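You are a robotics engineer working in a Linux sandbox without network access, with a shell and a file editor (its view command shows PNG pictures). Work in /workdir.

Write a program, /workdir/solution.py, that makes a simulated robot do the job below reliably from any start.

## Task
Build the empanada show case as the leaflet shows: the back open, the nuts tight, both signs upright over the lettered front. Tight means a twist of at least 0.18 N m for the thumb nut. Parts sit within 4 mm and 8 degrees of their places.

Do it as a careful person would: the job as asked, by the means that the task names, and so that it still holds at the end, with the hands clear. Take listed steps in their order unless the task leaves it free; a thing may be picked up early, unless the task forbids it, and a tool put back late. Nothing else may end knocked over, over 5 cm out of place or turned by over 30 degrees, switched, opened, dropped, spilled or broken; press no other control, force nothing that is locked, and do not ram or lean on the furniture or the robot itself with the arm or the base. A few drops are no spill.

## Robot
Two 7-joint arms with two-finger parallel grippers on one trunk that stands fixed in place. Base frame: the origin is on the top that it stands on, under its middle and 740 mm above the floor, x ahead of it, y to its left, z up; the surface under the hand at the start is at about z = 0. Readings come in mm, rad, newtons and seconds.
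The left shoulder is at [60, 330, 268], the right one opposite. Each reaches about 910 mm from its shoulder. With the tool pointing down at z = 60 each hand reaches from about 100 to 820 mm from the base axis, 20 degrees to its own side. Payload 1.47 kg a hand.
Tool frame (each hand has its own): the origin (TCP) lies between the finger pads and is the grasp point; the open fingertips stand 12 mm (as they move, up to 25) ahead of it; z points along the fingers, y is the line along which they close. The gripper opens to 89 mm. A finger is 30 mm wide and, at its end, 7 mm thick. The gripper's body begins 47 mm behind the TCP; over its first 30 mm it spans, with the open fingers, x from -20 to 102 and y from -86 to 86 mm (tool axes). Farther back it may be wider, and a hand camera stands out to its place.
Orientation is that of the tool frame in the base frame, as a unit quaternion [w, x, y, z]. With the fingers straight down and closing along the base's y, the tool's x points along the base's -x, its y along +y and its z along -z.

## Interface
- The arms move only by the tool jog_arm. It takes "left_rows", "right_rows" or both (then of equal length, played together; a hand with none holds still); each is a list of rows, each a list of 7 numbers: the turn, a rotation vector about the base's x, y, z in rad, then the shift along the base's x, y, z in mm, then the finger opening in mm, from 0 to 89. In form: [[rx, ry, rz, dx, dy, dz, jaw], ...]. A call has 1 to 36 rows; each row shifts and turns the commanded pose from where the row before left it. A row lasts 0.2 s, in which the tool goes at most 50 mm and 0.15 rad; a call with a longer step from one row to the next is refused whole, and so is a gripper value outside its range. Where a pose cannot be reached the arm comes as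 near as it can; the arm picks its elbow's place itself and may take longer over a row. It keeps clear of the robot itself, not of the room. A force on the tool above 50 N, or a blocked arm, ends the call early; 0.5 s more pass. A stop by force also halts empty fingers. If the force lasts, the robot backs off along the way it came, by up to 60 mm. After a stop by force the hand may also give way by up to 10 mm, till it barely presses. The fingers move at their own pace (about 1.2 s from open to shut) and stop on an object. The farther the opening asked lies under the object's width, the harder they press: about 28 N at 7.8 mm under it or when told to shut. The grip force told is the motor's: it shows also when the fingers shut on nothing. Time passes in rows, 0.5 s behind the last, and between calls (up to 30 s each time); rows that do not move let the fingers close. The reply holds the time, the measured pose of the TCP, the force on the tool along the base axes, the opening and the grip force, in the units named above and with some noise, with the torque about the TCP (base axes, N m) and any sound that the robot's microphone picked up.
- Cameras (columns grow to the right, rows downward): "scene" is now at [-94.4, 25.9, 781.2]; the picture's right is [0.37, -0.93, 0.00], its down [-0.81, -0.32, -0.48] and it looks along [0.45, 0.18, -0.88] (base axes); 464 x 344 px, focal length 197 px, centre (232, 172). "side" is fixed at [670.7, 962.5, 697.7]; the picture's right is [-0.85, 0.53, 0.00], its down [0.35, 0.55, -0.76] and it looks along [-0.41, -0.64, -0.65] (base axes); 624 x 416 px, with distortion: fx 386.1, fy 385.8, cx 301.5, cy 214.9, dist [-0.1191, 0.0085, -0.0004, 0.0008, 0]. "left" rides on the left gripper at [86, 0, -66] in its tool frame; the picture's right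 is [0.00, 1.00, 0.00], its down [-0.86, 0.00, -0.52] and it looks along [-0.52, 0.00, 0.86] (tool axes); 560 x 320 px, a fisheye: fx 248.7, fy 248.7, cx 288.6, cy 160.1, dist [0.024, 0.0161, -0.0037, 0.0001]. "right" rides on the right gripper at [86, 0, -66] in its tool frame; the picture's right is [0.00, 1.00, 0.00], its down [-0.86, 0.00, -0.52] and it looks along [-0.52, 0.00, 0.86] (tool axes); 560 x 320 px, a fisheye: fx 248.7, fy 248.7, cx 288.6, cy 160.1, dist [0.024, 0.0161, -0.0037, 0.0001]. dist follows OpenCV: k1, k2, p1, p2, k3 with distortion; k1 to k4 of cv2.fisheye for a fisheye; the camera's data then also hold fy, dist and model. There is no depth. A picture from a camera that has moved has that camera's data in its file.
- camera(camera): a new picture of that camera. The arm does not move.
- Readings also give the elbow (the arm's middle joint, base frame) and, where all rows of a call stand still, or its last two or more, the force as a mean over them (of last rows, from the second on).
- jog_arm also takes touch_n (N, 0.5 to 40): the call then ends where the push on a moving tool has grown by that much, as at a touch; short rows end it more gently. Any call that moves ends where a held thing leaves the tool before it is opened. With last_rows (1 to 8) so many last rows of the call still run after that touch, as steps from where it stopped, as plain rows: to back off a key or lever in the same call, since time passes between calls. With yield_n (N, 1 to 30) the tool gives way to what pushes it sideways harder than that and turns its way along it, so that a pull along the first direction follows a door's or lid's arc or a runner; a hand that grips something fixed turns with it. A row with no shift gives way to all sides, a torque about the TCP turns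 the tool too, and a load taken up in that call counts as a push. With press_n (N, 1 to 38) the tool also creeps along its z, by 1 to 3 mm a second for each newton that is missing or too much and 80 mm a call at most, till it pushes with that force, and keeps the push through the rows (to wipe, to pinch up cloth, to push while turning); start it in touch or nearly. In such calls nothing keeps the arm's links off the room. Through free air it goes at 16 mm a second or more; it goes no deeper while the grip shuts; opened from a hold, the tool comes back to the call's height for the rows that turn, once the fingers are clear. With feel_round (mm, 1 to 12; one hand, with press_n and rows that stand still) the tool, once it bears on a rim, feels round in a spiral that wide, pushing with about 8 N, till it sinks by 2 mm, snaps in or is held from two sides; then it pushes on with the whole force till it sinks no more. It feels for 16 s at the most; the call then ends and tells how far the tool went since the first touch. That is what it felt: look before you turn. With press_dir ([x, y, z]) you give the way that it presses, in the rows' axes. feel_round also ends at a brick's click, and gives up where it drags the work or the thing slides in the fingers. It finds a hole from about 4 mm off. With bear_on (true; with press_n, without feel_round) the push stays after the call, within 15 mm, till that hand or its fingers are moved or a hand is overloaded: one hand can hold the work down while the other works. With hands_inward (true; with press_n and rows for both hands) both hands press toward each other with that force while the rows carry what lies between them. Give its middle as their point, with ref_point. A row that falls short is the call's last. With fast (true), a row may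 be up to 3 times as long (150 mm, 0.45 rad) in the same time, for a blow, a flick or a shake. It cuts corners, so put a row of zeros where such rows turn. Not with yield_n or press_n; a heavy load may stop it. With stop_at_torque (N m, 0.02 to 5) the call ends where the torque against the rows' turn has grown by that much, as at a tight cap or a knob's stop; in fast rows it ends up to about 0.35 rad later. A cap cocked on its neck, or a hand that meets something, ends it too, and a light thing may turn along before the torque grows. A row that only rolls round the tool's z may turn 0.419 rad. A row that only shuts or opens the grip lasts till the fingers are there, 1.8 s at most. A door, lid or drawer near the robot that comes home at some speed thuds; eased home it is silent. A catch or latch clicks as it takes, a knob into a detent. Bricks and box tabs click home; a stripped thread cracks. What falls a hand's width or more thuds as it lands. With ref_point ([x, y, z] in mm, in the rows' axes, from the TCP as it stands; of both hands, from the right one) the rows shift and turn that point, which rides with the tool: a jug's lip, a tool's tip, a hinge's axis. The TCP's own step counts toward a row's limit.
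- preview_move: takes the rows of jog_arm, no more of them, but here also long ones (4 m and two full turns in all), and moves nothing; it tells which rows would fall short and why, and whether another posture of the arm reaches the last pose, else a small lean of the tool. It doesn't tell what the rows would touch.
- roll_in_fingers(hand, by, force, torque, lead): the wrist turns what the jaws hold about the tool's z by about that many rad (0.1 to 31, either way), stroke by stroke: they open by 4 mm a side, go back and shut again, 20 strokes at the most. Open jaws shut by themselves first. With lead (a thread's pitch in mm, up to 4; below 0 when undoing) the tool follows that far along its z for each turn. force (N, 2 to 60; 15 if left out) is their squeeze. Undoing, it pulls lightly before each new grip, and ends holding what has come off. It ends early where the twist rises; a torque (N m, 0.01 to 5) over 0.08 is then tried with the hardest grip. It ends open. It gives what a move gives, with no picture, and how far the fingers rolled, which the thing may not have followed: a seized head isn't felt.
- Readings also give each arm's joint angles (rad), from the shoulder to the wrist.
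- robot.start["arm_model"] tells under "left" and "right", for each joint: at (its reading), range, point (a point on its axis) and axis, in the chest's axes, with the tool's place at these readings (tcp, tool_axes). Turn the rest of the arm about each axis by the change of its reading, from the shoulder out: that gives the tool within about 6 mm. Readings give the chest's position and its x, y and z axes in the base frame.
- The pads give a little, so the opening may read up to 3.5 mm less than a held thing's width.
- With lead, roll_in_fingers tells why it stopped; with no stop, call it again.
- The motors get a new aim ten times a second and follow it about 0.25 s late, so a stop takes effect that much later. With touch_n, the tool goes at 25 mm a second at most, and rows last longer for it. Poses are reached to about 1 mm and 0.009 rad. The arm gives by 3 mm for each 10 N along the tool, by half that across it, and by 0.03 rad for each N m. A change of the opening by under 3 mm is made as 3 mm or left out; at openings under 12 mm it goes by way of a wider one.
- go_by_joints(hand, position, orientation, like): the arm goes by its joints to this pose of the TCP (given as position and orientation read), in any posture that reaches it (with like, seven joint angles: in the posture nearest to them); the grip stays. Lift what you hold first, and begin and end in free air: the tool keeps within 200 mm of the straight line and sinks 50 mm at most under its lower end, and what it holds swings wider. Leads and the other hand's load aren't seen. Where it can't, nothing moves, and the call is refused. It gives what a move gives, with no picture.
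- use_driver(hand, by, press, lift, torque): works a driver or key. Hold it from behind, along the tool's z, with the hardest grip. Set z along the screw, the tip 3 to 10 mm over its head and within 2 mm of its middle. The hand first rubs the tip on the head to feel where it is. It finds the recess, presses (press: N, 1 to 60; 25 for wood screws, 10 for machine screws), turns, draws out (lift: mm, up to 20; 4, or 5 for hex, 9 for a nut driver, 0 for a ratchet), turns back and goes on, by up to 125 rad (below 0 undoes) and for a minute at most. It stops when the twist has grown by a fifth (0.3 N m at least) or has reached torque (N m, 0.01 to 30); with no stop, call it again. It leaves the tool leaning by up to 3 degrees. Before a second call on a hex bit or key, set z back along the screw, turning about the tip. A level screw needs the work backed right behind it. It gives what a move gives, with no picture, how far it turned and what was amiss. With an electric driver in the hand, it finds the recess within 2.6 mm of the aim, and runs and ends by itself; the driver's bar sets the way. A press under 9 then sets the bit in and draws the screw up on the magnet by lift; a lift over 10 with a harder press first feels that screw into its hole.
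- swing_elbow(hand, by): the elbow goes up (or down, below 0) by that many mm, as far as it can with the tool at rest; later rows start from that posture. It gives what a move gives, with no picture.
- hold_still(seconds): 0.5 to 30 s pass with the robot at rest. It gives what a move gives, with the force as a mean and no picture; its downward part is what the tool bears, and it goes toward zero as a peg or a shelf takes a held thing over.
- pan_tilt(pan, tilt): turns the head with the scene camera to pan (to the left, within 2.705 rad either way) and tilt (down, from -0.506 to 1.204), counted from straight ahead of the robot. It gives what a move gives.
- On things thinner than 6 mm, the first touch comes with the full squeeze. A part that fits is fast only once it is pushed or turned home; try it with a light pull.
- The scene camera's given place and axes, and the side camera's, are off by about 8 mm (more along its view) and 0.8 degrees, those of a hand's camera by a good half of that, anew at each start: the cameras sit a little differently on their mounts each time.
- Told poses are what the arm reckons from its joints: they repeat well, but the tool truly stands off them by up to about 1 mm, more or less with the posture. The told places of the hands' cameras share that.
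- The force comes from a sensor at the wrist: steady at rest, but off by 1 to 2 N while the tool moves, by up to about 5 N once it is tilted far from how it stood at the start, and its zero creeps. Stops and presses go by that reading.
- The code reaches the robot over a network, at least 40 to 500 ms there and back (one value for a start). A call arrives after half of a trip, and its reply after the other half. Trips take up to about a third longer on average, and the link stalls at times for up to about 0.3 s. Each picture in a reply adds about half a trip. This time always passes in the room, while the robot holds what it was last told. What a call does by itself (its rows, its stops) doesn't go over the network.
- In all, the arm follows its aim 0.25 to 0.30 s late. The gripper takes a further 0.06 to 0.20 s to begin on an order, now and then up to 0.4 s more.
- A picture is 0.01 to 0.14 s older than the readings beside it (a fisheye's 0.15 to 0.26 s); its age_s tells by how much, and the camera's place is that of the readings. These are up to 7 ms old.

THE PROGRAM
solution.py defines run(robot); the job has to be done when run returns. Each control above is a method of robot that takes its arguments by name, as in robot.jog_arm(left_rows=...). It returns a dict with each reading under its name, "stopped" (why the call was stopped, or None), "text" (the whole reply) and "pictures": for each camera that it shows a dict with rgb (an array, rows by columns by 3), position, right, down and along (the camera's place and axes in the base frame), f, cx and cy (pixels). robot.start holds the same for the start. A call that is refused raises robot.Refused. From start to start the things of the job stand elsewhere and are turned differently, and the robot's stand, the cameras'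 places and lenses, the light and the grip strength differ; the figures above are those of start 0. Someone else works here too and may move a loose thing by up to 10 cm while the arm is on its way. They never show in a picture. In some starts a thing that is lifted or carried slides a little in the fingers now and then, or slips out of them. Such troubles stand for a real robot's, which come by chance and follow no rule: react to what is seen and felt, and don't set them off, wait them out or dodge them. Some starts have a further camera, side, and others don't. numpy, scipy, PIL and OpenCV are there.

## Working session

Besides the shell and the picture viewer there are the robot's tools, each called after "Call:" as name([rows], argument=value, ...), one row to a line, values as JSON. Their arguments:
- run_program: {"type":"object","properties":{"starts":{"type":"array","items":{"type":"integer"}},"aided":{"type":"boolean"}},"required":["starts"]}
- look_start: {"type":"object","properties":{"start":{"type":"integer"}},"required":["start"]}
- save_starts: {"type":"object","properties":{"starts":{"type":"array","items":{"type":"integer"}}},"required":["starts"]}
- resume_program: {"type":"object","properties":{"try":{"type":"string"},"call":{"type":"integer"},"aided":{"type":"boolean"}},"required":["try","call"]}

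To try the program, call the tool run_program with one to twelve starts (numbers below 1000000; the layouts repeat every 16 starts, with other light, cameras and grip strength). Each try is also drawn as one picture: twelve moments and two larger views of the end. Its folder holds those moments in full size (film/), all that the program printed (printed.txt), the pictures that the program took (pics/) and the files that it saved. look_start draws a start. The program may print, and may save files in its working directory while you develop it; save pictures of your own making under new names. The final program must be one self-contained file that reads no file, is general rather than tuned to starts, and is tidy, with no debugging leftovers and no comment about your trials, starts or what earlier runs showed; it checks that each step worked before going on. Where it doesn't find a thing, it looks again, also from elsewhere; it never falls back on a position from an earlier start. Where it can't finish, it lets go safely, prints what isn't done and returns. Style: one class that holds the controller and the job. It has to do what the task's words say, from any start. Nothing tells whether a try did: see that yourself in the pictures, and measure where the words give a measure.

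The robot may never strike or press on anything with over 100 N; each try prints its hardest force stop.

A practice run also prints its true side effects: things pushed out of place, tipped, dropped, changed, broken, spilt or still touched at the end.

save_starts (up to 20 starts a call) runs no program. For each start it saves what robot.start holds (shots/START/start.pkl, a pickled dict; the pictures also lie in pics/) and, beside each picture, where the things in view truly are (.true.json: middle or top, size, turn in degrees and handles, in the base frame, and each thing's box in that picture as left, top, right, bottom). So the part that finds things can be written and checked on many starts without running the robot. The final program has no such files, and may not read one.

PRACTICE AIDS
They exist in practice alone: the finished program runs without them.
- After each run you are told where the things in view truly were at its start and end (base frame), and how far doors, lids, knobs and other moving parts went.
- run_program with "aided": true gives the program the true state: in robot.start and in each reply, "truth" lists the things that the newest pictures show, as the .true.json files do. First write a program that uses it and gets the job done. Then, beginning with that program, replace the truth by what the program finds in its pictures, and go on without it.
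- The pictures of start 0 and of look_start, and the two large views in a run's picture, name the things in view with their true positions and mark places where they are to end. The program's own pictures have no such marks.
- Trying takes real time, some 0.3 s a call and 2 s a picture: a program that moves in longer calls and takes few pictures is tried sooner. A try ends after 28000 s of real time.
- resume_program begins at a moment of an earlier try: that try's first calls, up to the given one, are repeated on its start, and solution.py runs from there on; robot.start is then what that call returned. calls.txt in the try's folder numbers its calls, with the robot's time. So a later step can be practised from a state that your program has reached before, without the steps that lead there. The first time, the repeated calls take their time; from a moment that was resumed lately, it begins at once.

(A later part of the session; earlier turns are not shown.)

```bash
cd /workdir; cat src/c_job.py; cat src/dev.py
```

```text
    # ---------------------------------------------------------------- building

    def bring(self, place, entry):
        """Carries the held thing to just over the entry, the height at which it first meets the case."""
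        kind = self.held.kind
        options = [self.case @ place @ pose(yaw=turn) @ inv(self.hold) for turn in ([0] if kind == 'roof' else turns(kind))]
        place = inv(self.case) @ self.go_over([options], self.opening) @ self.hold
        hover = pose(z=entry + 14 - place[2, 3])
        for close in (False, True)[:1 + (entry + GRASP[kind][0] < CRUISE - 70)]:
            view = self.look()
            self.track_held(view)
            hidden = kind in ('tray', 'roof') or (close and kind == 'tea light')
            if not hidden and not self.track_case([view]):
                self.seek_case([view])
                raise Trouble('the case is not where it was')
            self.move(hover @ self.case @ place @ inv(self.hold))

    def above(self, level):
        """How far the held thing's underside is over a level."""
        return (self.tool() @ self.hold)[2, 3] - level

    def sink(self, level, force, step=3):
        """Lowers the held thing till it touches or is a little under a level; tells whether it got there."""
        if self.above(level) > -4:
            self.touch(pose(z=-self.above(level) - 5) @ self.aim, force, step)
        if self.above(level) > 2.5:  # it may have slid in the fingers
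            self.track_held(self.look())
        return self.above(level) < 2.5

    def enter(self, entry):
        """Lowers the held thing into the mouth of its place, feeling round where it bears on the rim."""
        for radius in (3, 5):
            if self.sink(entry - 5, 3) or self.sink(entry - 5, 6, 2):
                return
            self.feel(radius)
        if not self.sink(entry - 5, 6, 2):
            raise Trouble(f'the {self.held.kind} found no way in')

    def settle(self, level, nudges=()):
        """Lowers the held thing till it stands on its seat, nudging it where it catches."""
        if self.above(level) > 30:
            self.sink(level + 20, 7, 5)
        start = self.aim
        for nudge in (None, *nudges):
            if nudge is not None:
                self.move(pose(z=self.aim[2, 3] + 2 - start[2, 3]) @ start @ nudge)
            if self.sink(level, 6, 2):
                if self.above(level) < -3.5:
                    raise Trouble(f'the {self.held.kind} met no seat')
                return
        raise Trouble(f'the {self.held.kind} would not go home')

    def insert(self, place, entry):
        self.bring(place, entry)
        self.enter(entry)
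        self.settle(place[2, 3])

    def set_light(self, place):
        self.insert(place, DECK + 6)

    def set_tray(self, place):
        self.bring(place, LEDGE + 9)
        self.settle(LEDGE, [pose(x, y, -10) for x, y in ((2.5, 0), (-2.5, 0), (0, 2.5), (0, -2.5))])

    def set_post(self, place):
        """Threads the post on its rod and brings its foot down inside the bracket at the deck's corner."""
        self.bring(place, ROD_TOP)
        self.enter(ROD_TOP)
        x, y, _ = self.aim[:3, :3].T @ self.case[:3, :3] @ -np.sign(place[:3, 3])  # inward, in the tool's axes
        self.settle(DECK, [pose(roll=-lean * y, pitch=lean * x, yaw=turn)
                           for lean, turn in ((0.6, 0), (0.6, 2), (0.6, -2), (1.1, 0), (-0.5, 0))])

    def set_pane(self, place):
        """Dips one corner into its slot, slides it to the slot's back, and levels the pane into the other slot."""
        self.bring(place, EAVES + 10)
        half = SIZE[self.held.kind][0]
        corner = self.aim @ self.hold @ pose(x=half)
        corner[2, 3] = EAVES
        dip = np.degrees(4 / half)

        def posed(along, across, height, dip=dip, swing=0):
            return corner @ pose(along, across, height, yaw=swing) @ pose(pitch=dip) @ pose(x=-half) @ inv(self.hold)

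        def dipped(tool):
            return at(inv(corner) @ tool @ self.hold, [half, 0, 0])

        self.move(posed(4, 8, 30), 10)
        if not self.touch(posed(4, 8, -6), 2, 3):  # down on the post: the pane may have slid in the fingers
            raise Trouble('the pane met no post')
        self.hold = pose(z=dipped(self.tool())[2]) @ self.hold
        self.follow([posed(4, 8, 3), posed(4, 8, 3), posed(-7, 8, 3), posed(-7, 8, 3)])
        self.move(posed(-7, 0, 3, swing=-dip), 4)  # the far end stays beside its rod
        if not self.touch(posed(15, 0, 3, swing=-dip), 2, 1.2):  # along to the rod, which stands in the post's middle
            raise Trouble('the pane met no rod')
        along = dipped(self.tool())[0] - 5.5
        self.move(posed(along, 0, 3, swing=-dip))
        for across in SEARCH:
            self.move(posed(along, across, 3), 10)
            if not self.touch(posed(along, across, -4.5), 2, 2):
                break
        else:
            raise Trouble('the pane found no slot')
        self.touch(posed(along + 5, across, -4.5), 2, 1)
        along = dipped(self.aim)[0] - 0.3
        for swing in np.degrees(np.array(SEARCH) / (2 * half)):
            self.move(posed(along, across, -4.5, dip, swing), 2)
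            self.touch(posed(along, across, -6, 0, swing), 2.5, 1)
            if at(self.tool() @ self.hold, [-half, 0, 0])[2] < EAVES - 3:
                break
        else:
            raise Trouble('the pane found no second slot')
        self.touch(posed(along - 0.7, across, -25, 0, swing), 4, 3)
        self.settle(DECK)

    def set_roof(self, place):
        """Threads the roof on the rods; it may catch once more where their thread ends."""
        self.bring(place, ROD_TOP)
        self.enter(ROD_TOP)
        for turn in (0, 0.4, -0.8):
            if self.sink(EAVES, 6, 2):
                break
            self.move(self.aim @ pose(yaw=turn))
            self.feel(2)
        self.settle(EAVES)

    def set_sign(self, place):
        """Touches the roof with the sign, which may have slid in the fingers, then puts it in its holder."""
        self.bring(place, HOLDER_TOP + 8)
        over = self.aim
        self.move(pose(*15 * self.case[:3, 1]) @ over)
        if not self.touch(pose(z=-self.above(ROOF_TOP) - 6) @ self.aim, 2):
            raise Trouble('the sign met no roof')
        self.hold = pose(z=self.above(ROOF_TOP)) @ self.hold
        self.move(pose(z=HOLDER_TOP - ROOF_TOP + 4) @ self.aim)
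        self.move(pose(z=self.aim[2, 3] - over[2, 3]) @ over, 10)
        self.enter(HOLDER_TOP)
        self.settle(ROOF_TOP)

    def set_nut(self, place):
        self.bring(place, ROD_TOP)
        for radius in (3, 4, 5):
            self.enter(ROD_TOP)
            over = self.aim
            caught = self.touch(over @ pose(y=4), 2.5, 1)  # a nut that is on its rod can't go sideways
            self.move(over)
            if caught:
                return self.screw(place)
            self.feel(radius)
        raise Trouble('the nut found no rod')

    def screw(self, place):
        """Runs the nut down with long strokes of the wrist and a light grip, then tightens it slowly with a firm one."""
        nut, self.held = self.held, None
        grasp, width, _ = GRASP['nut']
        bearing, distance, *_ = self.polar(self.aim @ self.hold)
        height = self.tool()[2, 3]
        twists = np.arange(-165, 166, 5)
        fits = [place[1, 3] < 0 or self.upright(bearing, distance, height, t)[:3, 0] @ self.case[:3, 1] < 0.4 for t in twists]
        span = max((list(run) for fit, run in itertools.groupby(zip(twists, fits), key=lambda pair: pair[1]) if fit), key=len)
        first, last = span[-1][0], span[0][0]

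        def stroke(start, end, level, step=23):
            count = int(abs(end - start) / step) + 1
            return [self.upright(bearing, distance, level, t) for t in np.linspace(start, end, count + 1)[1:]]

        firm, turned, torque = False, 0, TIGHT
        while turned < 12 * 360:
            end = max(last, first - 60) if firm else last
            height = max(ROOF_TOP + grasp + 0.5, height - PITCH * (first - end) / 360)
            turned += first - end
            path = [self.aim, pose(z=9) @ self.aim, *stroke(self.polar(self.aim)[3], first, self.aim[2, 3] + 9)]
            path += [self.upright(bearing, distance, height, first)] * 2
            try:
                self.follow(path, [width + 8] * (len(path) - 1) + [0 if firm else width - 4])
                stopped = not self.follow(stroke(first, end, height, 2.5 if firm else 23), stop_at_torque=torque if firm else 0.1)
            except OutOfReach:
                first, last = first - 10, min(last + 10, first - 70)
                continue
            if not self.gripping():
                raise Trouble('the nut came off its rod')
            if firm and stopped:
                return
            firm, torque = stopped, max(0.2, torque - 0.01 * firm)  # a weak grip may slip short of the whole margin
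            if turned > 8 * 360:  # it should be home by now: try it with a light pull
                self.held = nut
                if not self.touch(pose(z=16) @ self.aim, 4, 1.5):
                    raise Trouble('the nut did not catch its thread')
                self.held = None
        raise Trouble('the nut never came tight')

    def shows(self, kind, place, view, share):
        """Tells whether a view bears out a share of the edges of a part where it belongs."""
        self.track_case([view])
        where, quality = self.fit(kind, self.case @ place, [view], (3, 3, 0, 0, 0, 0 if kind in ROUND else 2))
        return quality > share and apart(where, self.case @ place) < 4

    def in_place(self, kind, place):
        """Checks in a picture, and if in doubt from all round, that a part is where it belongs."""
        if kind in PANES:  # glass shows only from the side
            over = pose(z=CRUISE - DECK) @ self.case @ place
            with suppress(OutOfReach):
                self.go_over([[over @ pose(yaw=turn) @ pose(x=-70) @ DOWN for turn in (90, -90)]], self.jaw)
        return (self.shows(kind, place, self.look(), 0.45)
                or sum(self.shows(kind, place, view, 0.6) for view in self.look_round(self.case @ place)) > 1)

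    def clear_hand(self):
        """Frees the hand after a mishap, setting down what it still holds."""
        if self.held:
            self.rise()
            self.set_down()
        self.cruise = CRUISE
        self.grip(self.opening)
        self.rise()

    def attempt(self, kind, place, method):
        self.fetch(kind)
        for _ in range(2):
            try:
                method(place)
                break
            except Trouble as trouble:
                if not self.held:
                    raise
                print(f'{kind}: {trouble}')
                self.rise()
                if kind in PANES:  # it may have turned in the fingers
                    self.regrip()
        else:
            raise Trouble(f'the {kind} would not go in')
        self.release()
        self.built.append(Thing(kind, place))
        if not self.in_place(kind, place):
            self.built.pop()
            self.loose.append(Thing(kind, pose(z=1) @ self.case @ place))
            raise Trouble(f'the {kind} does not show in its place')

    def persist(self, kind, action, *arguments):
        """Tries an action on a kind of thing till it works, taking stock anew after each mishap."""
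        self.tried, unsure = [], not self.stock(kind)
        for again in range(6):
            try:
                if again:
                    self.clear_hand()
                if unsure:
                    self.survey(kind)
                return action(*arguments)
            except (Trouble, self.robot.Refused) as trouble:
                print(f'{kind}: {trouble}')
                unsure = not isinstance(trouble, OutOfReach)
        raise Trouble(f'the {kind} is not in place')

    def build_in(self, kind, place, method):
        """One step of the leaflet."""
        self.persist(kind, self.attempt, kind, place, method)

    def steps(self):
        yield from (('tea light', pose(x, 0, DECK), self.set_light) for x in RINGS)
        yield 'tray', pose(z=LEDGE), self.set_tray
        yield from (('post', pose(x, y, DECK), self.set_post) for x, y in RODS)
        yield 'long pane', pose(0, RODS[0][1], DECK), self.set_pane
        yield from (('short pane', pose(x, 0, DECK, yaw=90), self.set_pane) for x in (-RODS[0][0], RODS[0][0]))
        yield 'roof', pose(z=EAVES), self.set_roof
        yield from (('nut', pose(x, y, ROOF_TOP), self.set_nut) for x, y in RODS)
        yield from ((kind, pose(x, y, ROOF_TOP), self.set_sign) for kind, (x, y) in HOLDERS.items())

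    def run(self):
        steps = list(self.steps())
        try:
            self.use('right')
            self.travel(self.upright(-65, 470, CRUISE + 85, 35))
            self.use('left')
            for kind, place, method in steps:
                self.build_in(kind, place, method)
                if kind == 'tray':
                    with suppress(Trouble):
                        self.persist('nut', self.free_nuts)
                    self.clear_hand()
        except (Trouble, self.robot.Refused) as trouble:
            left = [kind for kind, *_ in steps[len(self.built):]]
            with suppress(Trouble, self.robot.Refused):
                self.clear_hand()
            print(f'Stopped: {trouble}. Not done:', ', '.join(left))
        else:
            print('The show case is built.')


def run(robot):
    Builder(robot).run()


# ======================================================================== development wrapper
import pickle, time, traceback
np.set_printoptions(precision=1, suppress=True, linewidth=250)
ALLROUND = lambda s: False; WALL = 5400; PROBE = False
NAMES = {'roof': 'show case roof', 'tray': 'warming tray', 'tea light': 'tea light', 'nut': 'thumb nut', 'post': 'slotted post',
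         'base': 'show case base', 'black sign': 'black flavour sign', 'yellow sign': 'yellow flavour sign',
         'long pane': 'long pane', 'short pane': 'short pane'}


class Dev(Builder):
    def __init__(s, robot):
        s.log = open('log.txt', 'w'); s.views = []; s.fits = []; s.truth = []; s.known = {}; s.quiet = 0; s.wall = {}; s.t0 = time.time(); s.drop = None; s.states = []; s.anys = []
        super().__init__(robot)

    def say(s, *a):
        print('%6.1f' % s.reading['time'], *a, file=s.log, flush=True)

    def call(s, control, **k):
        t0 = time.time()
        if t0 - s.t0 > WALL: raise KeyboardInterrupt
        try: r = super().call(control, **k); s.wall[control] = s.wall.get(control, 0) + time.time() - t0
        except s.robot.Refused as e:
            s.say('REFUSED', control, e, k.get('position')); raise
        extra = [l for l in r['text'].split('\n') if not l.startswith(('left_', 'right_', 'chest', 'time', 'head', 'stops so far', 'every row', 'left joints allow', 'right joints allow'))]
        extra = [l.split('; the commanded')[0].replace('the force on the tool changed by as much as was asked', 'TOUCH').replace(' (left hand)', '') for l in extra]
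        if r.get('truth') is not None:
            s.truth = r['truth']['things'] if isinstance(r['truth'], dict) else r['truth']
        if control not in ('camera', 'hold_still', 'preview_move') or (extra and control != 'camera'):
            rows = k.get(s.hand + '_rows', [])
            opts = {a: b for a, b in k.items() if a not in ('left_rows', 'right_rows', 'position', 'orientation', 'like', 'hand')}
            t = s.tool(); p = s.polar(t)
            loc = '' if s.case is None or apart(t, s.case) > 150 else 'case%s' % at(inv(s.case), t[:3, 3])[:2]
            s.say('  ', control[:4], len(rows) or '', opts or '', t[:3, 3], loc, 'tw%.0f' % p[3], 'e%.0f' % s.read('elbow')[2], 'j3 %.2f' % s.read('joint angles')[2], *([s.read('joint angles')] if 'out of reach' in r['text'] else []), 'w', s.read('width'),
                  'F', np.array(s.read('ft_force')), 'T', s.read('torque'), *extra)
        return r

    def look(s):
        v = super().look(); v.index = len(s.views)
        cv2.imwrite('v%03d.png' % v.index, v.lens['rgb'][:, :, ::-1])
        s.views.append(dict(lens={k: x for k, x in v.lens.items() if k != 'rgb'}, tool=v.tool, width=s.read('width'), truth=s.truth, time=s.reading['time'],
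                            held=s.held and (s.held.kind, s.hold)))
        if s.held:
            k = s.held.kind; T = [t for t in s.truth if t['name'] == NAMES[k]]
            h = max(b[4] for b in bulk(k)) / 2; c = at(v.tool @ s.hold, [0, 0, h])
            if T:
                t = min(T, key=lambda t: norm(np.array(t['centre']) - c))
                s.say('   truth in hand', (np.array(t['centre']) - c) @ v.tool[:3, :3], 'tilt', t['tilt'])
        return v

    def fit(s, kind, guess, views, doubt, frame=None):
        w, q = super().fit(kind, guess, views, doubt, frame)
        if s.quiet: return w, q
        held = bool(s.held and kind == s.held.kind and doubt[2])
        parts = kind; kind = kind if isinstance(kind, str) else 'base' if guess is s.case else kind[0][0]; kind = ('long pane' if abs(parts[0][1][0, 3]) < 1 else 'short pane') if kind == 'pane rack' and len(parts) == 1 else kind
        s.fits.append(dict(parts=parts, kind=kind, guess=guess, views=[v.index for v in views], doubt=doubt, frame=frame, held=held, where=w, q=q, mount=s.mount, white=s.white))
        f = guess if frame is None else frame
        d = difference(inv(f) @ guess, inv(f) @ w)
        if len(views) == 1 or kind in RACKS or kind == 'base' or kind.endswith('pane'): s.say(' fit#%d' % (len(s.fits) - 1), kind, 'v%d' % views[-1].index, 'q%.2f' % q, w[:2, 3], 'd', d[np.flatnonzero(doubt)], 'HELD' if held else s.versus(kind, w, views))
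        return w, q

    def versus(s, kind, w, views):
        T = [t for v in views for t in s.views[v.index]['truth'] if t['name'] == NAMES.get(kind)]
        if not T: return ''
        c = at(w, [0, 0, max(b[4] for b in bulk(kind)) / 2 if kind != 'base' else 0])
        t = min(T, key=lambda t: norm(t['centre'] - c)); m = 15 if kind in ROUND else 90
        return 'vs truth %s %.1f z%.0f tilt %s/%.0f' % (c - t['centre'], 0 if kind in ROUND else (heading(w) - t['yaw'] + m / 2) % m - m / 2, t['foot_top_z'][0], t['tilt'], np.degrees(np.arccos(np.clip(w[2, 2], -1, 1))))

    def fit_any(s, kind, rough, views):
        s.quiet += 1; w, q = super().fit_any(kind, rough, views); s.quiet -= 1
        s.fits.append(dict(parts=kind, kind=kind, guess=rough, views=[v.index for v in views], doubt=None, frame=None, held=False, where=w, q=q, mount=s.mount, white=s.white))
        s.anys.append((q, len(s.fits) - 1, w, views)); return w, q

    def rummage(s, kind, views, area, count, spacing):
        t0 = time.time(); r = super().rummage(kind, views, area, count, spacing)
        s.states.append(dict(kind=kind, views=[v.index for v in views], area=area, loose=[Thing(t.kind, t.where, t.slot) for t in s.loose], built=list(s.built), case=s.case, mount=s.mount, white=s.white))
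        s.say(' rummage#%d' % (len(s.states) - 1), kind, 'v%d+%d' % (views[0].index, len(views)) if views else 'NO VIEWS', '%.0fs' % (time.time() - t0), *[middle(kind, w)[:3, 3] for w in r[:3]]); return r

    def seek(s, kind, place):
        s.say(' seek', kind, place[:3, 3]); s.anys = []; super().seek(kind, place)
        for q, k, w, views in sorted(s.anys, key=lambda a: -a[0])[:2]: s.say('  any#%d' % k, 'q%.2f' % q, middle(kind, w)[:3, 3], s.versus(kind, w, views))
        for t in s.stock(kind):
            if not t.slot: s.say('  stock', kind, middle(kind, t.where)[:3, 3], 'z axis', t.where[:3, 2], s.versus(kind, t.where, s.anys[0][3]) if s.anys else '')

    def go_over(s, tools, opening, ignore=None, lift=0):
        t = super().go_over(tools, opening, ignore, lift)
        s.say(' chose', t[:3, 3], 'slant %.0f twist %.0f room %.0f berth %.0f strain %.0f' % (slant(t), s.polar(t)[3], s.room(at(t, hand_points(opening)), ignore), s.berth(at(t, hand_points(opening))).min(), s.strain(t))); return t

    def follow(s, path, jaws=None, **o):
        """Practice drop: opens the fingers after s.drop rows of a carry."""
        if s.held and s.drop is not None and not o:
            if s.drop < len(path):
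                k, s.drop = s.drop, None; w = s.width
                path = (list(path) + [path[-1]] * 4)[:k + 4]; s.say('DROP', s.held.kind, path[k][:3, 3])
                held, s.held = s.held, None
                super().follow(path, [s.jaw] * k + [min(89, w + 5)] * 4); s.held = held; s.grip(max(0, w - 9))
                return True
            s.drop -= len(path)
        return super().follow(path, jaws, **o)

    def layout(s):
        T = s.robot.start.get('truth') or []; T = T['things'] if isinstance(T, dict) else T
        L = [(400, 195), (408, 194), (390, 235), (374, 225), (388, 212), (413, 204), (376, 225), (392, 220), (414, 203), (399, 227), (390, 171), (358, 229), (404, 237), (369, 212), (396, 210), (399, 220)]
        return [int(norm(np.add(L, 0.5) - t['centre'][:2], axis=1).argmin()) for t in T if t['name'] == 'show case base'][0]

    def spot(s, kind, *a, **k):
        r = super().spot(kind, *a, **k); s.say(' spot', kind, *['%.2f%s' % (q, w[:2, 3]) for q, w in r]); return r

    def build_in(s, kind, place, method):
        s.say('=====', kind, place[:2, 3])
        try: super().build_in(kind, place, method)
        except Exception as e:
            print('GAVE UP', kind, '' if isinstance(e, Trouble) else traceback.format_exc(limit=-2)[-400:]); s.drop = None
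            with suppress(Exception): s.clear_hand()

    def survey(s, wanted):
        n = len(s.views); s.say(' survey', wanted, 'v%d' % n); super().survey(wanted); seen = {}
        for v in s.views[n:]:
            for t in v['truth']: seen[t['name'], tuple(t['centre'])] = t
        for t in seen.values():
            if t['tilt'] > 3 and t['name'] in NAMES.values(): s.say('TILTED', t['name'], t['centre'], 'case', at(inv(s.case), t['centre']), t['tilt'], t['foot_top_z'])
        if len(s.built): s.say(' stock', *['%s%s%s' % (t.kind, '*' * bool(t.astray), '' if t.slot else t.where[:2, 3].round()) for t in s.loose if t.kind not in RACKS])

    def take(s, thing):
        s.say(' take', thing.kind, thing.where[:3, 3], 'slant %.0f' % slant(thing.where), thing.slot or ''); super().take(thing)

    def screw(s, place):
        super().screw(place); s.call('hold_still', seconds=1); s.say('TORQUE', s.read('torque')[2], 'grip', s.read('gripper_force'))
        if PROBE:
            for _ in range(2): s.follow([s.aim @ pose(yaw=2.5 * k) for k in range(1, 7)]); s.say('SLIP', s.read('torque')[2])

    def scoop(s, thing, *a):
        s.say(' scoop', thing.kind, middle(thing.kind, thing.where)[:3, 3], 'normal', thing.where[:3, 1], *a); super().scoop(thing, *a)

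    def drag(s, pane):
        s.say(' drag'); super().drag(pane); s.say(' dragged, brink %.0f' % s.brink)

    def stand(s, slot=None):
        s.say(' stand', s.held.kind, slot or ''); super().stand(slot)

    def in_place(s, kind, place):
        r = super().in_place(kind, place)
        return r

    def steps(s):
        only = ONLY(s.layout()) if callable(ONLY) else ONLY
        return [step for k, step in enumerate(super().steps()) if only is None or k in only]


def run(robot):
    global print
    d = Dev(robot); plain = print
    def print(*a, **k):
        if 'file' not in k: d.say('PRINT', *a)
        plain(*a, **k)
    try: d.run()
    except KeyboardInterrupt: print('WALL')
    except Exception: print(traceback.format_exc(limit=-2)[-400:])
    d.say('END', 'wall %.0f' % (time.time() - d.t0), {k: int(v) for k, v in d.wall.items()}); plain('built', len(d.built)); plain('end', d.reading['time'], [t.kind for t in d.built][-1:])
    flat = lambda things: [(t.kind, t.where, t.slot) for t in things]
    pickle.dump((d.views, d.fits), open('log.pkl', 'wb')); pickle.dump([dict(x, loose=flat(x['loose']), built=flat(x['built'])) for x in d.states], open('states.pkl', 'wb'))
```

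```bash
cd /workdir; cat lg; ./lg runs/040_start158/log.txt | grep -v " go_b \| prev " | awk '$1+0>230 && $1+0<520' | cut -c1-210 | head -150
```

```text
#!/bin/bash
sed -E -e 's/left joints allow a turn about the tool.s z of: \[[^]]*\]//; s/  */ /g; s/\[ /[/g; s/j3 [-0-9.]* //; s/\{.touch_n.: ([0-9.]*)\}/t\1/; s/stopped in row/stop/; s/, /,/g; s/jog_ //' "$@" | grep -v -E "fit#[0-9]* [a-z]* rack| spot "
 231.5 6 [329.7 441.8 314.3] tw23 e522 w 4.1 F [-0.3 0.3 -0.8] T [-0.05,-0.05,0.0]
 231.5 stand short pane ('pane rack',45,0)
 234.1 9 [183.4 489.7 314.4] tw40 e469 w 4.1 F [-0.4 0.9 -0.1] T [-0.12,-0.07,0.01]
 235.4 swin {'by': 200} [183.4 490.1 314.4] tw40 e473 [-1.073,-0.986,0.087,2.524,0.077,1.6,0.585] w 4.1 F [-0.3 0.6 -0.8] T [-0.09,-0.03,0.01] left hand out of reach,approached as far as the arm can: row 1
 235.4 chose [183.6 490.2 113. ] slant 0 twist 40 room 4 berth 84 strain 9
 237.3 4 [183.7 490.9 158. ] tw40 e469 w 4.1 F [-0.5 0.4 -0.5] T [-0.06,-0.07,0.0]
 241.3 16 t3 [183.3 490.3 113.5] tw40 e486 w 4.1 F [-0.5 0.3 -1. ] T [-0.05,-0.08,0.0]
 242.6 5 t2 [183.3 490.5 112.4] tw40 e487 w 4.1 F [-0.5 0.4 0.2] T [-0.1,-0.03,-0.01] stop 2: TOUCH
 244.1 1 [183.3 490.5 112.3] tw40 e487 w 30.0 F [-0.2 0.5 -0.1] T [-0.07,-0.03,0.0]
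 245.3 2 [183.2 489.9 142.4] tw40 e472 w 30.0 F [-0.3 0.7 -0.3] T [-0.1,-0.05,-0.01]
 247.1 5 [183.8 490.3 315. ] tw40 e474 w 30.0 F [-0.8 0.3 -0.4] T [-0.04,-0.12,-0.01]
 247.1 PRINT OK short pane
 247.1 ===== long pane
 247.1 take long pane [227. 536.8 8. ] slant 0 ('pane rack',0,45)
 248.4 chose [227. 536.8 113. ] slant 0 twist 41 room 4 berth 146 strain 0
 250.0 fit#81 long pane v28 q0.78 [227.1 537.4] d [0.1 0.6 -0.3] vs truth [0.1 0.4 0. ] -0.3 z8 tilt 0/0
 252.1 4 [227.6 538.1 166.9] tw40 e531 w 30.0 F [-0.2 0.6 0. ] T [-0.09,-0.03,0.0]
 253.4 fit#82 long pane v29 q0.75 [227.2 537.3] d [0. -0. -0.] vs truth [0.2 0.3 0. ] -0.3 z8 tilt 0/0
 254.8 1 [227.3 537.8 166.7] tw40 e531 w 30.0 F [-0.6 0.5 -0.3] T [-0.07,-0.09,0.0]
 257.9 11 t5 [227.6 537.8 113.7] tw41 e546 w 30.0 F [-0.7 0.5 -0.3] T [-0.07,-0.1,0.0]
 259.5 1 [227.5 537.7 113.6] tw40 e546 w 4.1 F [-0.6 0.4 -0.2] T [-0.06,-0.11,0.02]
 261.3 5 [226.8 537.6 140. ] tw40 e537 w 4.1 F [-0.3 0.2 -1.5] T [-0.03,-0.06,0.0]
 263.1 5 [226.5 537.2 314.5] tw40 e520 w 4.1 F [-0.2 -0.2 -1.1] T [0.02,-0.03,0.0]
 265.5 8 [51.9 555.9 315. ] tw-0 e475 w 4.1 F [-0.4 0.3 -1.2] T [-0.04,-0.05,0.01]
 266.9 swin {'by': 200} [52.3 555.9 315.4] tw-0 e492 [-1.41,-0.897,-0.117,2.484,-0.094,1.552,0.117] w 4.1 F [-0.4 0.1 -1.1] T [-0.02,-0.07,0.0] left hand out of reach,approached as far as the arm can: row 1
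 268.4 3 [52.9 555.3 205.7] tw-0 e485 w 4.1 F [-0.3 0.2 -0.8] T [-0.03,-0.05,0.01]
 268.4 DROP long pane [52.2 555.5 205. ]
 270.0 4 [52.9 555.6 205.4] tw-0 e487 w 7.9 F [-0.5 0.2 0.3] T [-0.03,-0.08,-0.01] heard: thud
 271.4 1 [52.9 555.6 205.3] tw-0 e487 w 0.0 F [-0.7 0.3 0.1] T [-0.04,-0.1,-0.01]
 273.0 1 [52.9 555.6 205.3] tw-0 e487 w 30.0 F [-0.3 0.2 0.3] T [-0.03,-0.04,-0.01]
 274.4 3 [54.1 555.1 315.8] tw-0 e491 w 30.0 F [-0.1 0.6 0.3] T [-0.09,-0.02,0.0]
 274.4 survey long pane v30
 304.9 fit#83 base v36 q0.79 [395. 209.6] d [-0.1 0. 0. ] vs truth [-1. -0.4 -84. ] 0.4 z0 tilt 0/0
 304.9 seek long pane [50.1 555.1 101. ]
 311.3 1 [379.6 0.1 370.2] tw46 e566 w 88.3 F [-0.6 0. 0. ] T [0.0,-0.09,0.01]
 343.6 rummage#1 long pane v37+8 20s [77.7 548.4 14.9] [79.2 514.7 15.7] [73.6 547.6 30.1]
 343.6 any#104 q0.94 [77.4 548.5 15.8] vs truth [-0.6 -0.5 -0.2] -0.3 z0 tilt 77/76
 343.6 any#112 q0.94 [77.4 548.5 15.8] vs truth [-0.6 -0.5 -0.2] -0.3 z0 tilt 77/76
 343.6 stock long pane [77.4 548.5 15.8] z axis [1. 0. 0.2] vs truth [-0.6 -0.5 -0.2] -0.3 z0 tilt 77/76
 343.6 TILTED long pane [78.0,549.0,16.0] case [-336. -320.5 16. ] 77 [0.0,31.0]
 343.6 TILTED short pane [143.0,580.0,67.0] case [-367.7 -255.9 67. ] 4 [8.0,126.0]
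 343.6 scoop long pane [77.4 548.5 15.8] normal [0.2 0. -1. ]
 363.1 drag
 365.9 1 [177.8 344.5 314.7] tw44 e525 w 0.0 F [-0.5 0.4 -0.1] T [-0.05,-0.07,-0.03]
 372.5 7 [-199.7 599.7 49.5] tw46 e558 w 0.0 F [0. -0.1 -0.1] T [0.01,-0.01,0.0]
 375.7 12 t3 [-199.9 599.7 14.8] tw46 e549 w 0.0 F [-0.5 -0.1 0. ] T [0.02,-0.09,0.01]
 382.2 36 t3 [-94.6 599.6 15.3] tw60 e561 w 0.0 F [-1.2 0.3 0. ] T [-0.05,-0.08,0.0] stop 28: TOUCH
 383.4 1 [-104.5 600.1 14.9] tw59 e560 w 0.0 F [-0.5 0.3 0.2] T [-0.04,-0.09,0.0]
 385.9 8 [-104. 599.3 314.4] tw59 e544 w 0.0 F [-0.4 0.4 -0.5] T [-0.06,-0.05,0.0]
 390.6 chose [77.4 548.5 41.3] slant 0 twist 66 room -0 berth 88 strain 21
 393.2 7 [77.5 548.4 72. ] tw66 e534 w 49.9 F [-0.6 0.1 -0.1] T [-0.01,-0.09,0.01]
 396.1 13 t3 [77.4 548.9 46.7] tw66 e549 w 49.9 F [-0.6 0. 0.5] T [-0.03,-0.09,0.0] stop 10: TOUCH
 402.4 28 {'press_n': 6} [-45.6 541.6 26.4] tw-162 e556 [-2.585,-0.361,0.747,3.042,0.614,0.442,3.053] w 50.4 F [1.8 -0.8 8.1] T [0.15,-0.29,-0.05] left hand out of reach,approached as far as the arm can: row 27
 402.4 PRINT long pane: the arm could not reach
 403.4 1 [-45.6 541.6 26.4] tw-162 e556 w 50.4 F [1.6 -0.7 8.3] T [0.12,-0.32,-0.05]
 405.8 8 [-46.7 539.9 313.3] tw-162 e478 w 49.9 F [-0.6 0.1 0. ] T [0.0,-0.1,0.0]
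 405.8 scoop long pane [77.4 548.5 15.8] normal [0.2 0. -1. ]
 411.3 drag
 418.5 chose [77.4 548.5 41.3] slant 0 twist 96 room 3 berth 88 strain 21
 421.0 7 [77.5 548.4 71.6] tw96 e534 w 49.9 F [-0.8 0. -0.3] T [-0.02,-0.12,0.01]
 424.4 13 t3 [77.6 548.5 33.8] tw96 e556 w 49.9 F [-0.7 0.2 -0.4] T [-0.03,-0.11,0.01]
 429.7 28 {'press_n': 6} [-27.5 542.8 23.6] tw-164 e558 [-2.41,-0.351,0.635,3.07,0.536,0.41,3.084] w 50.9 F [-1.3 0.1 5.1] T [-0.13,0.02,-0.04] left hand out of reach,approached as far as the arm can: row 22 (r
 429.7 PRINT long pane: the arm could not reach
 430.7 1 [-27.5 542.7 23.6] tw-164 e558 w 50.9 F [-1.3 0.1 4.9] T [-0.12,0.02,-0.03]
 433.1 8 [-27.4 541.4 313.2] tw-164 e474 w 49.9 F [-0.4 0.3 0. ] T [-0.04,-0.07,0.01] heard: thud,thud
 434.1 1 [-27.3 542.6 315.5] tw-164 e475 w 49.9 F [-0.7 0.3 0. ] T [-0.03,-0.1,0.0]
 434.1 scoop long pane [77.4 548.5 15.8] normal [0.2 0. -1. ]
 439.5 drag
 446.5 chose [77.4 548.5 41.3] slant 0 twist 96 room 3 berth 88 strain 21
 449.1 7 [77.8 548.3 71.3] tw96 e534 w 49.9 F [-0.5 0. 0. ] T [0.01,-0.09,0.0]
 452.5 13 t3 [77.6 548.6 33.6] tw96 e556 w 49.9 F [-0.5 0.7 0. ] T [-0.1,-0.07,0.0]
 457.7 28 {'press_n': 6} [-26.7 543.3 22.6] tw-163 e558 [-2.407,-0.342,0.63,3.068,0.548,0.403,3.075] w 50.4 F [1.6 -0.2 8.1] T [-0.02,-0.17,-0.08] left hand out of reach,approached as far as the arm can: row 22
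 457.7 PRINT long pane: the arm could not reach
 458.7 1 [-26.7 543.3 22.6] tw-163 e558 w 50.4 F [1.6 -0.2 8.2] T [0.0,-0.17,-0.08]
 461.3 8 [-28.3 541.5 312.7] tw-164 e474 w 49.9 F [-0.9 0.6 -0.2] T [-0.1,-0.13,0.0]
 462.3 1 [-27.2 542.4 315.8] tw-164 e474 w 49.9 F [-0.4 0.2 0.2] T [-0.03,-0.07,0.0]
 462.3 scoop long pane [77.4 548.5 15.8] normal [0.2 0. -1. ]
 467.7 drag
 467.7 PRINT long pane: the long pane has no free way to the table's edge
 480.6 1 [178. 344.7 315.1] tw44 e525 w 49.9 F [-0.9 0.3 -0.2] T [-0.03,-0.11,-0.08]
 480.6 scoop long pane [77.4 548.5 15.8] normal [0.2 0. -1. ]
 482.4 drag
 482.4 PRINT long pane: the long pane has no free way to the table's edge
 495.9 1 [178. 344.7 315.1] tw44 e525 w 49.9 F [-0.7 0.4 -0.2] T [-0.05,-0.1,-0.06]
 495.9 scoop long pane [77.4 548.5 15.8] normal [0.2 0. -1. ]
 497.6 drag
 497.6 PRINT long pane: the long pane has no free way to the table's edge
 497.6 PRINT GAVE UP the long pane is not in place
 510.8 1 [178. 344.7 315.1] tw44 e525 w 49.9 F [-0.8 0.5 0. ] T [-0.07,-0.12,-0.07]
 510.8 ===== short pane
 510.8 take short pane [186.5 490.3 8. ] slant 0 ('pane rack',45,0)
 513.5 chose [186.5 490.3 113. ] slant 0 twist 40 room 20 berth 86 strain 7
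 515.1 fit#116 short pane v45 q0.97 [192.1 491.8] d [5.5 1.5 1.8] vs truth [0.1 -1.2 0. ] 0.4 z8 tilt 0/0
 517.2 4 [191.9 491.8 166.8] tw42 e477 w 30.0 F [-0.4 0.2 0.3] T [-0.03,-0.07,0.0]
 518.5 fit#117 short pane v46 q0.57 [194.3 491.5] d [2.2 -0.3 -0.2] vs truth [2.3 -1.5 0. ] 0.3 z8 tilt 0/0
```

```bash
cd /workdir; cat x13.py; cat t17.py; sed -n 355,432p src/a_head.py
```

```text
WALL = 5000
def job(s):
    s.use('right'); s.travel(s.upright(-65, 470, CRUISE + 85, 35)); s.use('left')
    steps = list(Builder.steps(s)); n = s.layout(); rng = np.random.default_rng(n + 400)
    early = lambda: int(rng.integers(6, 12))
    def go(k, drop=None):
        if s.reading['time'] > 1100: return
        s.drop = drop; s.build_in(*steps[k]); s.drop = None
    def back(kind):
        s.fetch(kind); s.set_down()
    if n % 2 == 0:
        s.survey('long pane'); rack = s.stock('pane rack')[0].where; x, y = rack[:2, 3]
        spots = [(x - 130, y + 20), (x + 20, y + 150), (x + 110, y + 30), (x - 90, y + 100)]
        for j, kind in enumerate(('short pane', 'long pane', 'short pane')):
            if s.reading['time'] > 900: break
            s.say('=====', kind)
            try:
                s.persist(kind, s.fetch, kind)
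                spot = spots[(n // 2 + j) % 4]; s.travel(pose(*(spot - s.aim[:2, 3])) @ s.aim)
                s.move(pose(z=-110) @ s.aim @ pose(roll=float(rng.uniform(-12, 12))))
                s.drop = 0
                with suppress(Trouble): s.follow([s.aim] * 4)
                s.drop = None; s.clear_hand(); s.survey(kind); s.persist(kind, back, kind); print('OK', kind)
            except Trouble as e:
                print('GAVE UP', e); s.clear_hand(); s.loose = [t for t in s.loose if not (t.kind == kind and t.astray)]
    elif n % 4 == 1:
        for k in (3, 4, 5, 6): go(k, early())
    else:
        s.survey('tray')
        for d in (8, 11, 15):
            s.say('===== tray', d); s.drop = d
            with suppress(Trouble): s.fetch('tray'); s.bring(pose(z=LEDGE), LEDGE + 9)
            s.drop = None; s.clear_hand(); s.survey('tray')
        go(2); go(15, early()); go(16, early())
Dev.run = lambda s: job(s) if s.layout() in (14, 0, 2) else Builder.run(s)
from off import *
def fold(s,tool,a=298,b=351):
    bend=s.wrist(tool)[1]-s.shoulder; d=norm(bend); flat=norm(bend[:2])
    pitch=np.arctan2(bend[2],flat)-np.arccos(np.clip((d*d+b*b-a*a)/(2*d*b),-1,1))
    return np.degrees(pitch-np.arctan2(tool[2,2],tool[:2,2]@bend[:2]/flat))
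old=Builder.strain
new=lambda s,t: old(s,t)+max(0,25-fold(s,t))
D={}
for d in sorted(glob.glob('runs/035_*')+glob.glob('runs/040_start15[5679]')+glob.glob('runs/038_start126')): D[int(d.split('start')[1])%16]=d
for n,d in sorted(D.items()):
    r=Run(d.split('/')[1]); s=r.s
    T={(t['name'],tuple(t['centre'])):t for v in r.views[:7] for t in v['truth']}.values()
    posts=[Thing('post',pose(*t['centre'][:2],8,yaw=t['yaw']),('post rack',0,0)) for t in T if t['name']=='slotted post']
    b=[t for t in T if t['name']=='show case base'][0]; s.case=pose(*b['centre'][:2],yaw=b['yaw'])
    s.loose=posts+[Thing('black sign',pose(*t['centre'][:2],8,yaw=t['yaw']),1) for t in T if 'sign' in t['name']]
    s.aim=pose(400,300,315)@DOWN
    for p in sorted(posts,key=lambda p:apart(p.where,s.case)):
        out=[]
        for f in (old,new):
            Builder.strain=f
            R=sorted(((s.cost(t,42,p)+55*k,i,t) for k,g in enumerate(s.grasps(p)) for i,t in enumerate(g)),key=lambda x:x[:2])
            out.append(['c%.0f s%.0f tw%.0f f%.0f b%.0f'%(c,slant(t),s.polar(t)[3],fold(s,t),min(s.berth(at(u,hand_points(42))).min() for u in (t,s.backed(t)))) for c,_,t in R[:3]])
        if 's0 ' not in out[0][0] or 's0 ' not in out[1][0]: print(n,p.where[:2,3],'\n   ',*out[0],sep=' | '); print('   ',*out[1],sep=' | ')
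        s.loose=[t for t in s.loose if t is not p]
                         + [rim(28.7, 3.6, HOLDER_TOP - EAVES, 1.5, 3, DARK, x=x, y=y) for x, y in HOLDERS.values()])
    if kind in RACKS:
        return rim(half_x, half_y, height, 4, 4, WARM, 0, eye)
    if kind == 'tray':
        sides, bends = rim(73.8, 41, height - 0.2, 8, 5, DARK), circle(0, 0, height - 0.2, 6.5, 48, DARK)
        bends[:, :2] += np.sign(bends[:, :2]) * [67.3, 34.5]
        wall_shows = np.cross(sides[:, 3:6], eye - sides[:, :3])[:, 2] > 0.05 * eye[2]
        return np.vstack([sides[wall_shows], bends[np.arange(48) % 12 > 0]])
    if kind in ROUND:
        low = COLLAR * (kind == 'nut')
        edges = [drum(half_x, low, height, 40, eye)]
        if fallen:
            edges.append(tube(line((0, 0, low), (0, 0, height), 4), half_x, eye))
        if kind == 'nut' and eye[2] > height:
            edges.append(circle(0, 0, height, 3, 16))
        if kind == 'nut' and eye[2] < 0:
            collar = np.vstack([circle(0, 0, z, 7, 24) for z in (0, low)])
            near = ((eye - collar[:, :3]) * collar[:, :3])[:, :2].sum(1) > 2.8 * norm(eye[:2])
            edges += [circle(0, 0, 0, 3.7, 16), collar[near]]
        return np.vstack(edges)
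    if kind == 'post' and fallen:
        slot = np.vstack([line((12, y, 5), (12, y, height - 5), 8) for y in (-3.2, 3.2)])
        return np.vstack([moved(pose(yaw=turn), slot) for turn in turns(kind) if at(pose(yaw=-turn), eye)[0] > 0.4 * norm(eye[:2])]
                         + [silhouette(kind, eye, ANY)])
    if kind == 'post':
        quarter = np.vstack([line((11.7, -11, height), (11.7, -4, height), 4),
                             line((11.7, 4, height), (11.7, 11, height), 4),
                             line((11, -3.2, height), (8, -3.2, height), 2),
                             line((8, 3.2, height), (11, 3.2, height), 2),
                             line((6.8, -2.5, height), (6.8, 2.5, height), 2),
                             line((3.7, 2.8, height), (3.7, -2.8, height), 3)])
        return np.vstack([moved(pose(yaw=turn), quarter) for turn in turns(kind)]
                         + [flanks(11.8, 11.8, 4, height - 4, 16, eye)])
    if kind in PANES:
        return tube(trim(kind)[:None if fallen else -24], 2.2, eye)
    contrast = YELLOW if kind == 'yellow sign' else BLACK
    if fallen:
        return silhouette(kind, eye, contrast)
    top = rim(half_x - 0.3, half_y - 0.3, height, 1, 2.5, contrast)
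    far = np.cross(top[:, 3:6], eye - top[:, :3])[:, 2] > 0
    return np.vstack([top[far], flanks(half_x - 0.2, half_y - 0.2, 14, height - 2, 12, eye, contrast)])


def stencil(kind):
    """How a thing looks from above: rows of (tint, height, weight, points in plan)."""
    half_x, half_y, height = SIZE[kind]
    margin = 8 if kind in ROUND else 14
    points = block((-half_x - margin, -half_y - margin), (half_x + margin, half_y + margin), margin / 10)
    if kind in ROUND:
        beyond = norm(points, axis=1) - half_x
    else:
        beyond = (abs(points) - [half_x, half_y]).max(1)
    inside, around = points[beyond < -1], points[(beyond > 3) & (beyond < margin)]
    if kind == 'tea light':
        return [('ring', height, 0.8, points[abs(beyond) < 1]), ('cream', height, 0.4, inside),
                ('cream', height, -0.4, around), ('warm', height, -1, inside), ('dark', height, -0.5, inside)]
    if kind == 'nut':
        return [('ring', height, 0.5, points[abs(beyond) < 1]), ('yellow', height, 0.6, inside),
                ('warm', height, -0.8, around)]
    tint = {'base': 'red', 'tray': 'dark'}.get(kind, 'wood')
    rows = [(tint, height, 1, inside), (tint, height, -1, around)]
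    if kind == 'roof':
        front = block((-74, -59), (74, -45), 1)
        rows += [('yellow', 19, 0.3, front), ('yellow', 19, -0.3, -front)]
    return rows


def cloud(kind):
    """How a thing looks in space: its tint, and points about its middle that have that tint and that have not."""
    if kind in PANES:
        inside = trim(kind)[::2, :3] - [0, 0, halves(kind)[2]]
        return 'trim', inside, np.vstack([inside[::2] * 0.75, inside[1::2] * 1.25])
    half = halves(kind)
    spread = (half + 14) * (half > half.min() if kind != 'post' else 1)  # a flat thing counts as its middle plane
    points = np.random.default_rng(0).uniform(-spread, spread, (3000, 3))
    beyond = norm(points, axis=1) - half[0] if kind in ROUND else np.where(spread, abs(points) - half, -99).max(1)
    tint = {'post': 'ribbed', 'black sign': 'black', 'tray': 'dark', 'roof': 'wood'}.get(kind, 'yellow')
    return tint, points[(-12 < beyond) & (beyond < -2)][:50], points[(3 < beyond) & (beyond < 12)][:70]
```

```bash
cd /workdir; for f in runs/*/log.txt; do if grep -q "pane left the fingers" $f; then d=$(dirname $f); if ! grep -q "DROP" $f; then echo "== $d"; grep -n -E "pane left the fingers|TILTED .*pane|stock (long|short) pane \[|scoop|drag|GAVE" $f | cut -c1-170 | head -12; fi; fi; done; echo; for f in runs/*/log.txt; do if ! grep -q DROP $f; then grep -h -o "the [a-z ]* left the fingers" $f; fi; done | sort | uniq -c; for f in runs/*/log.txt; do if ! grep -q DROP $f; then grep -h -o -E "===== [a-z ]*" $f; fi; done | sort | uniq -c
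```

```text
== runs/018_start49
310: 485.4 PRINT short pane: the short pane left the fingers
352: 513.8 PRINT TILTED short pane [384.0, 351.0, 25.0] case [-158.5  -18.7   25. ] 67 [0.0, 51.0]
473: 698.5 PRINT TILTED short pane [385.0, 359.0, 24.0] case [-166.3  -17.7   24. ] 78 [8.0, 39.0]
597: 905.5 PRINT TILTED short pane [385.0, 362.0, 22.0] case [-169.5  -17.    22. ] 83 [8.0, 35.0]
598: 905.5 PRINT TILTED short pane [128.0, 569.0, 67.0] case [-385.1 -266.8   67. ] 4 [8.0, 126.0]
669:1048.7 PRINT GAVE UP short pane Traceback (most recent call last):
694:1080.7 PRINT short pane: the short pane left the fingers
736:1107.8 PRINT TILTED short pane [384.0, 363.0, 22.0] case [-170.5  -18.    22. ] 83 [8.0, 35.0]
737:1107.8 PRINT TILTED short pane [553.0, 1414.0, -738.0] case [-1215.1   186.9  -738. ] 90 [-740.0, -736.0]
738:1107.8 PRINT GAVE UP short pane h
906:1425.8 PRINT TILTED short pane [392.0, 394.0, 2.0] case [-201.1  -11.1    2. ] 90 [0.0, 4.0]
907:1425.8 PRINT TILTED short pane [553.0, 1414.0, -738.0] case [-1216.2   178.2  -738. ] 90 [-740.0, -736.0]
== runs/018_start60
321: 601.6 PRINT long pane: the long pane left the fingers
360: 635.3 PRINT TILTED long pane [165.0, 510.0, 28.0] case [-279.9 -230.4   28. ] 90 [26.0, 30.0]
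361: 635.3 PRINT GAVE UP long pane h
438: 771.5 PRINT TILTED long pane [165.0, 510.0, 28.0] case [-281.  -230.7   28. ] 90 [26.0, 30.0]
634:1262.0 PRINT TILTED long pane [165.0, 512.0, 28.0] case [-282.3 -231.6   28. ] 90 [26.0, 30.0]
763:1608.5 PRINT TILTED long pane [165.0, 512.0, 28.0] case [-282.6 -231.1   28. ] 90 [26.0, 30.0]
764:1608.5 PRINT GAVE UP nut h
== runs/018_start61
358: 522.9 PRINT GAVE UP post h
374: 571.8 PRINT short pane: the short pane left the fingers
416: 598.3 PRINT TILTED short pane [378.0, 340.0, 51.0] case [-127.9   -8.9   51. ] 32 [0.0, 102.0]
501: 720.1 PRINT TILTED short pane [378.0, 340.0, 51.0] case [-127.7   -9.2   51. ] 32 [0.0, 102.0]
552: 840.0 PRINT GAVE UP short pane Traceback (most recent call last):

      1 the long pane left the fingers
     15 the nut left the fingers
      6 the post left the fingers
      1 the roof left the fingers
      3 the short pane left the fingers
     10 the tray left the fingers
     34 ===== black sign 
     37 ===== long pane 
    155 ===== nut 
    227 ===== post 
     40 ===== roof 
     77 ===== short pane 
     98 ===== tea light 
     49 ===== tray 
     34 ===== yellow sign 
```

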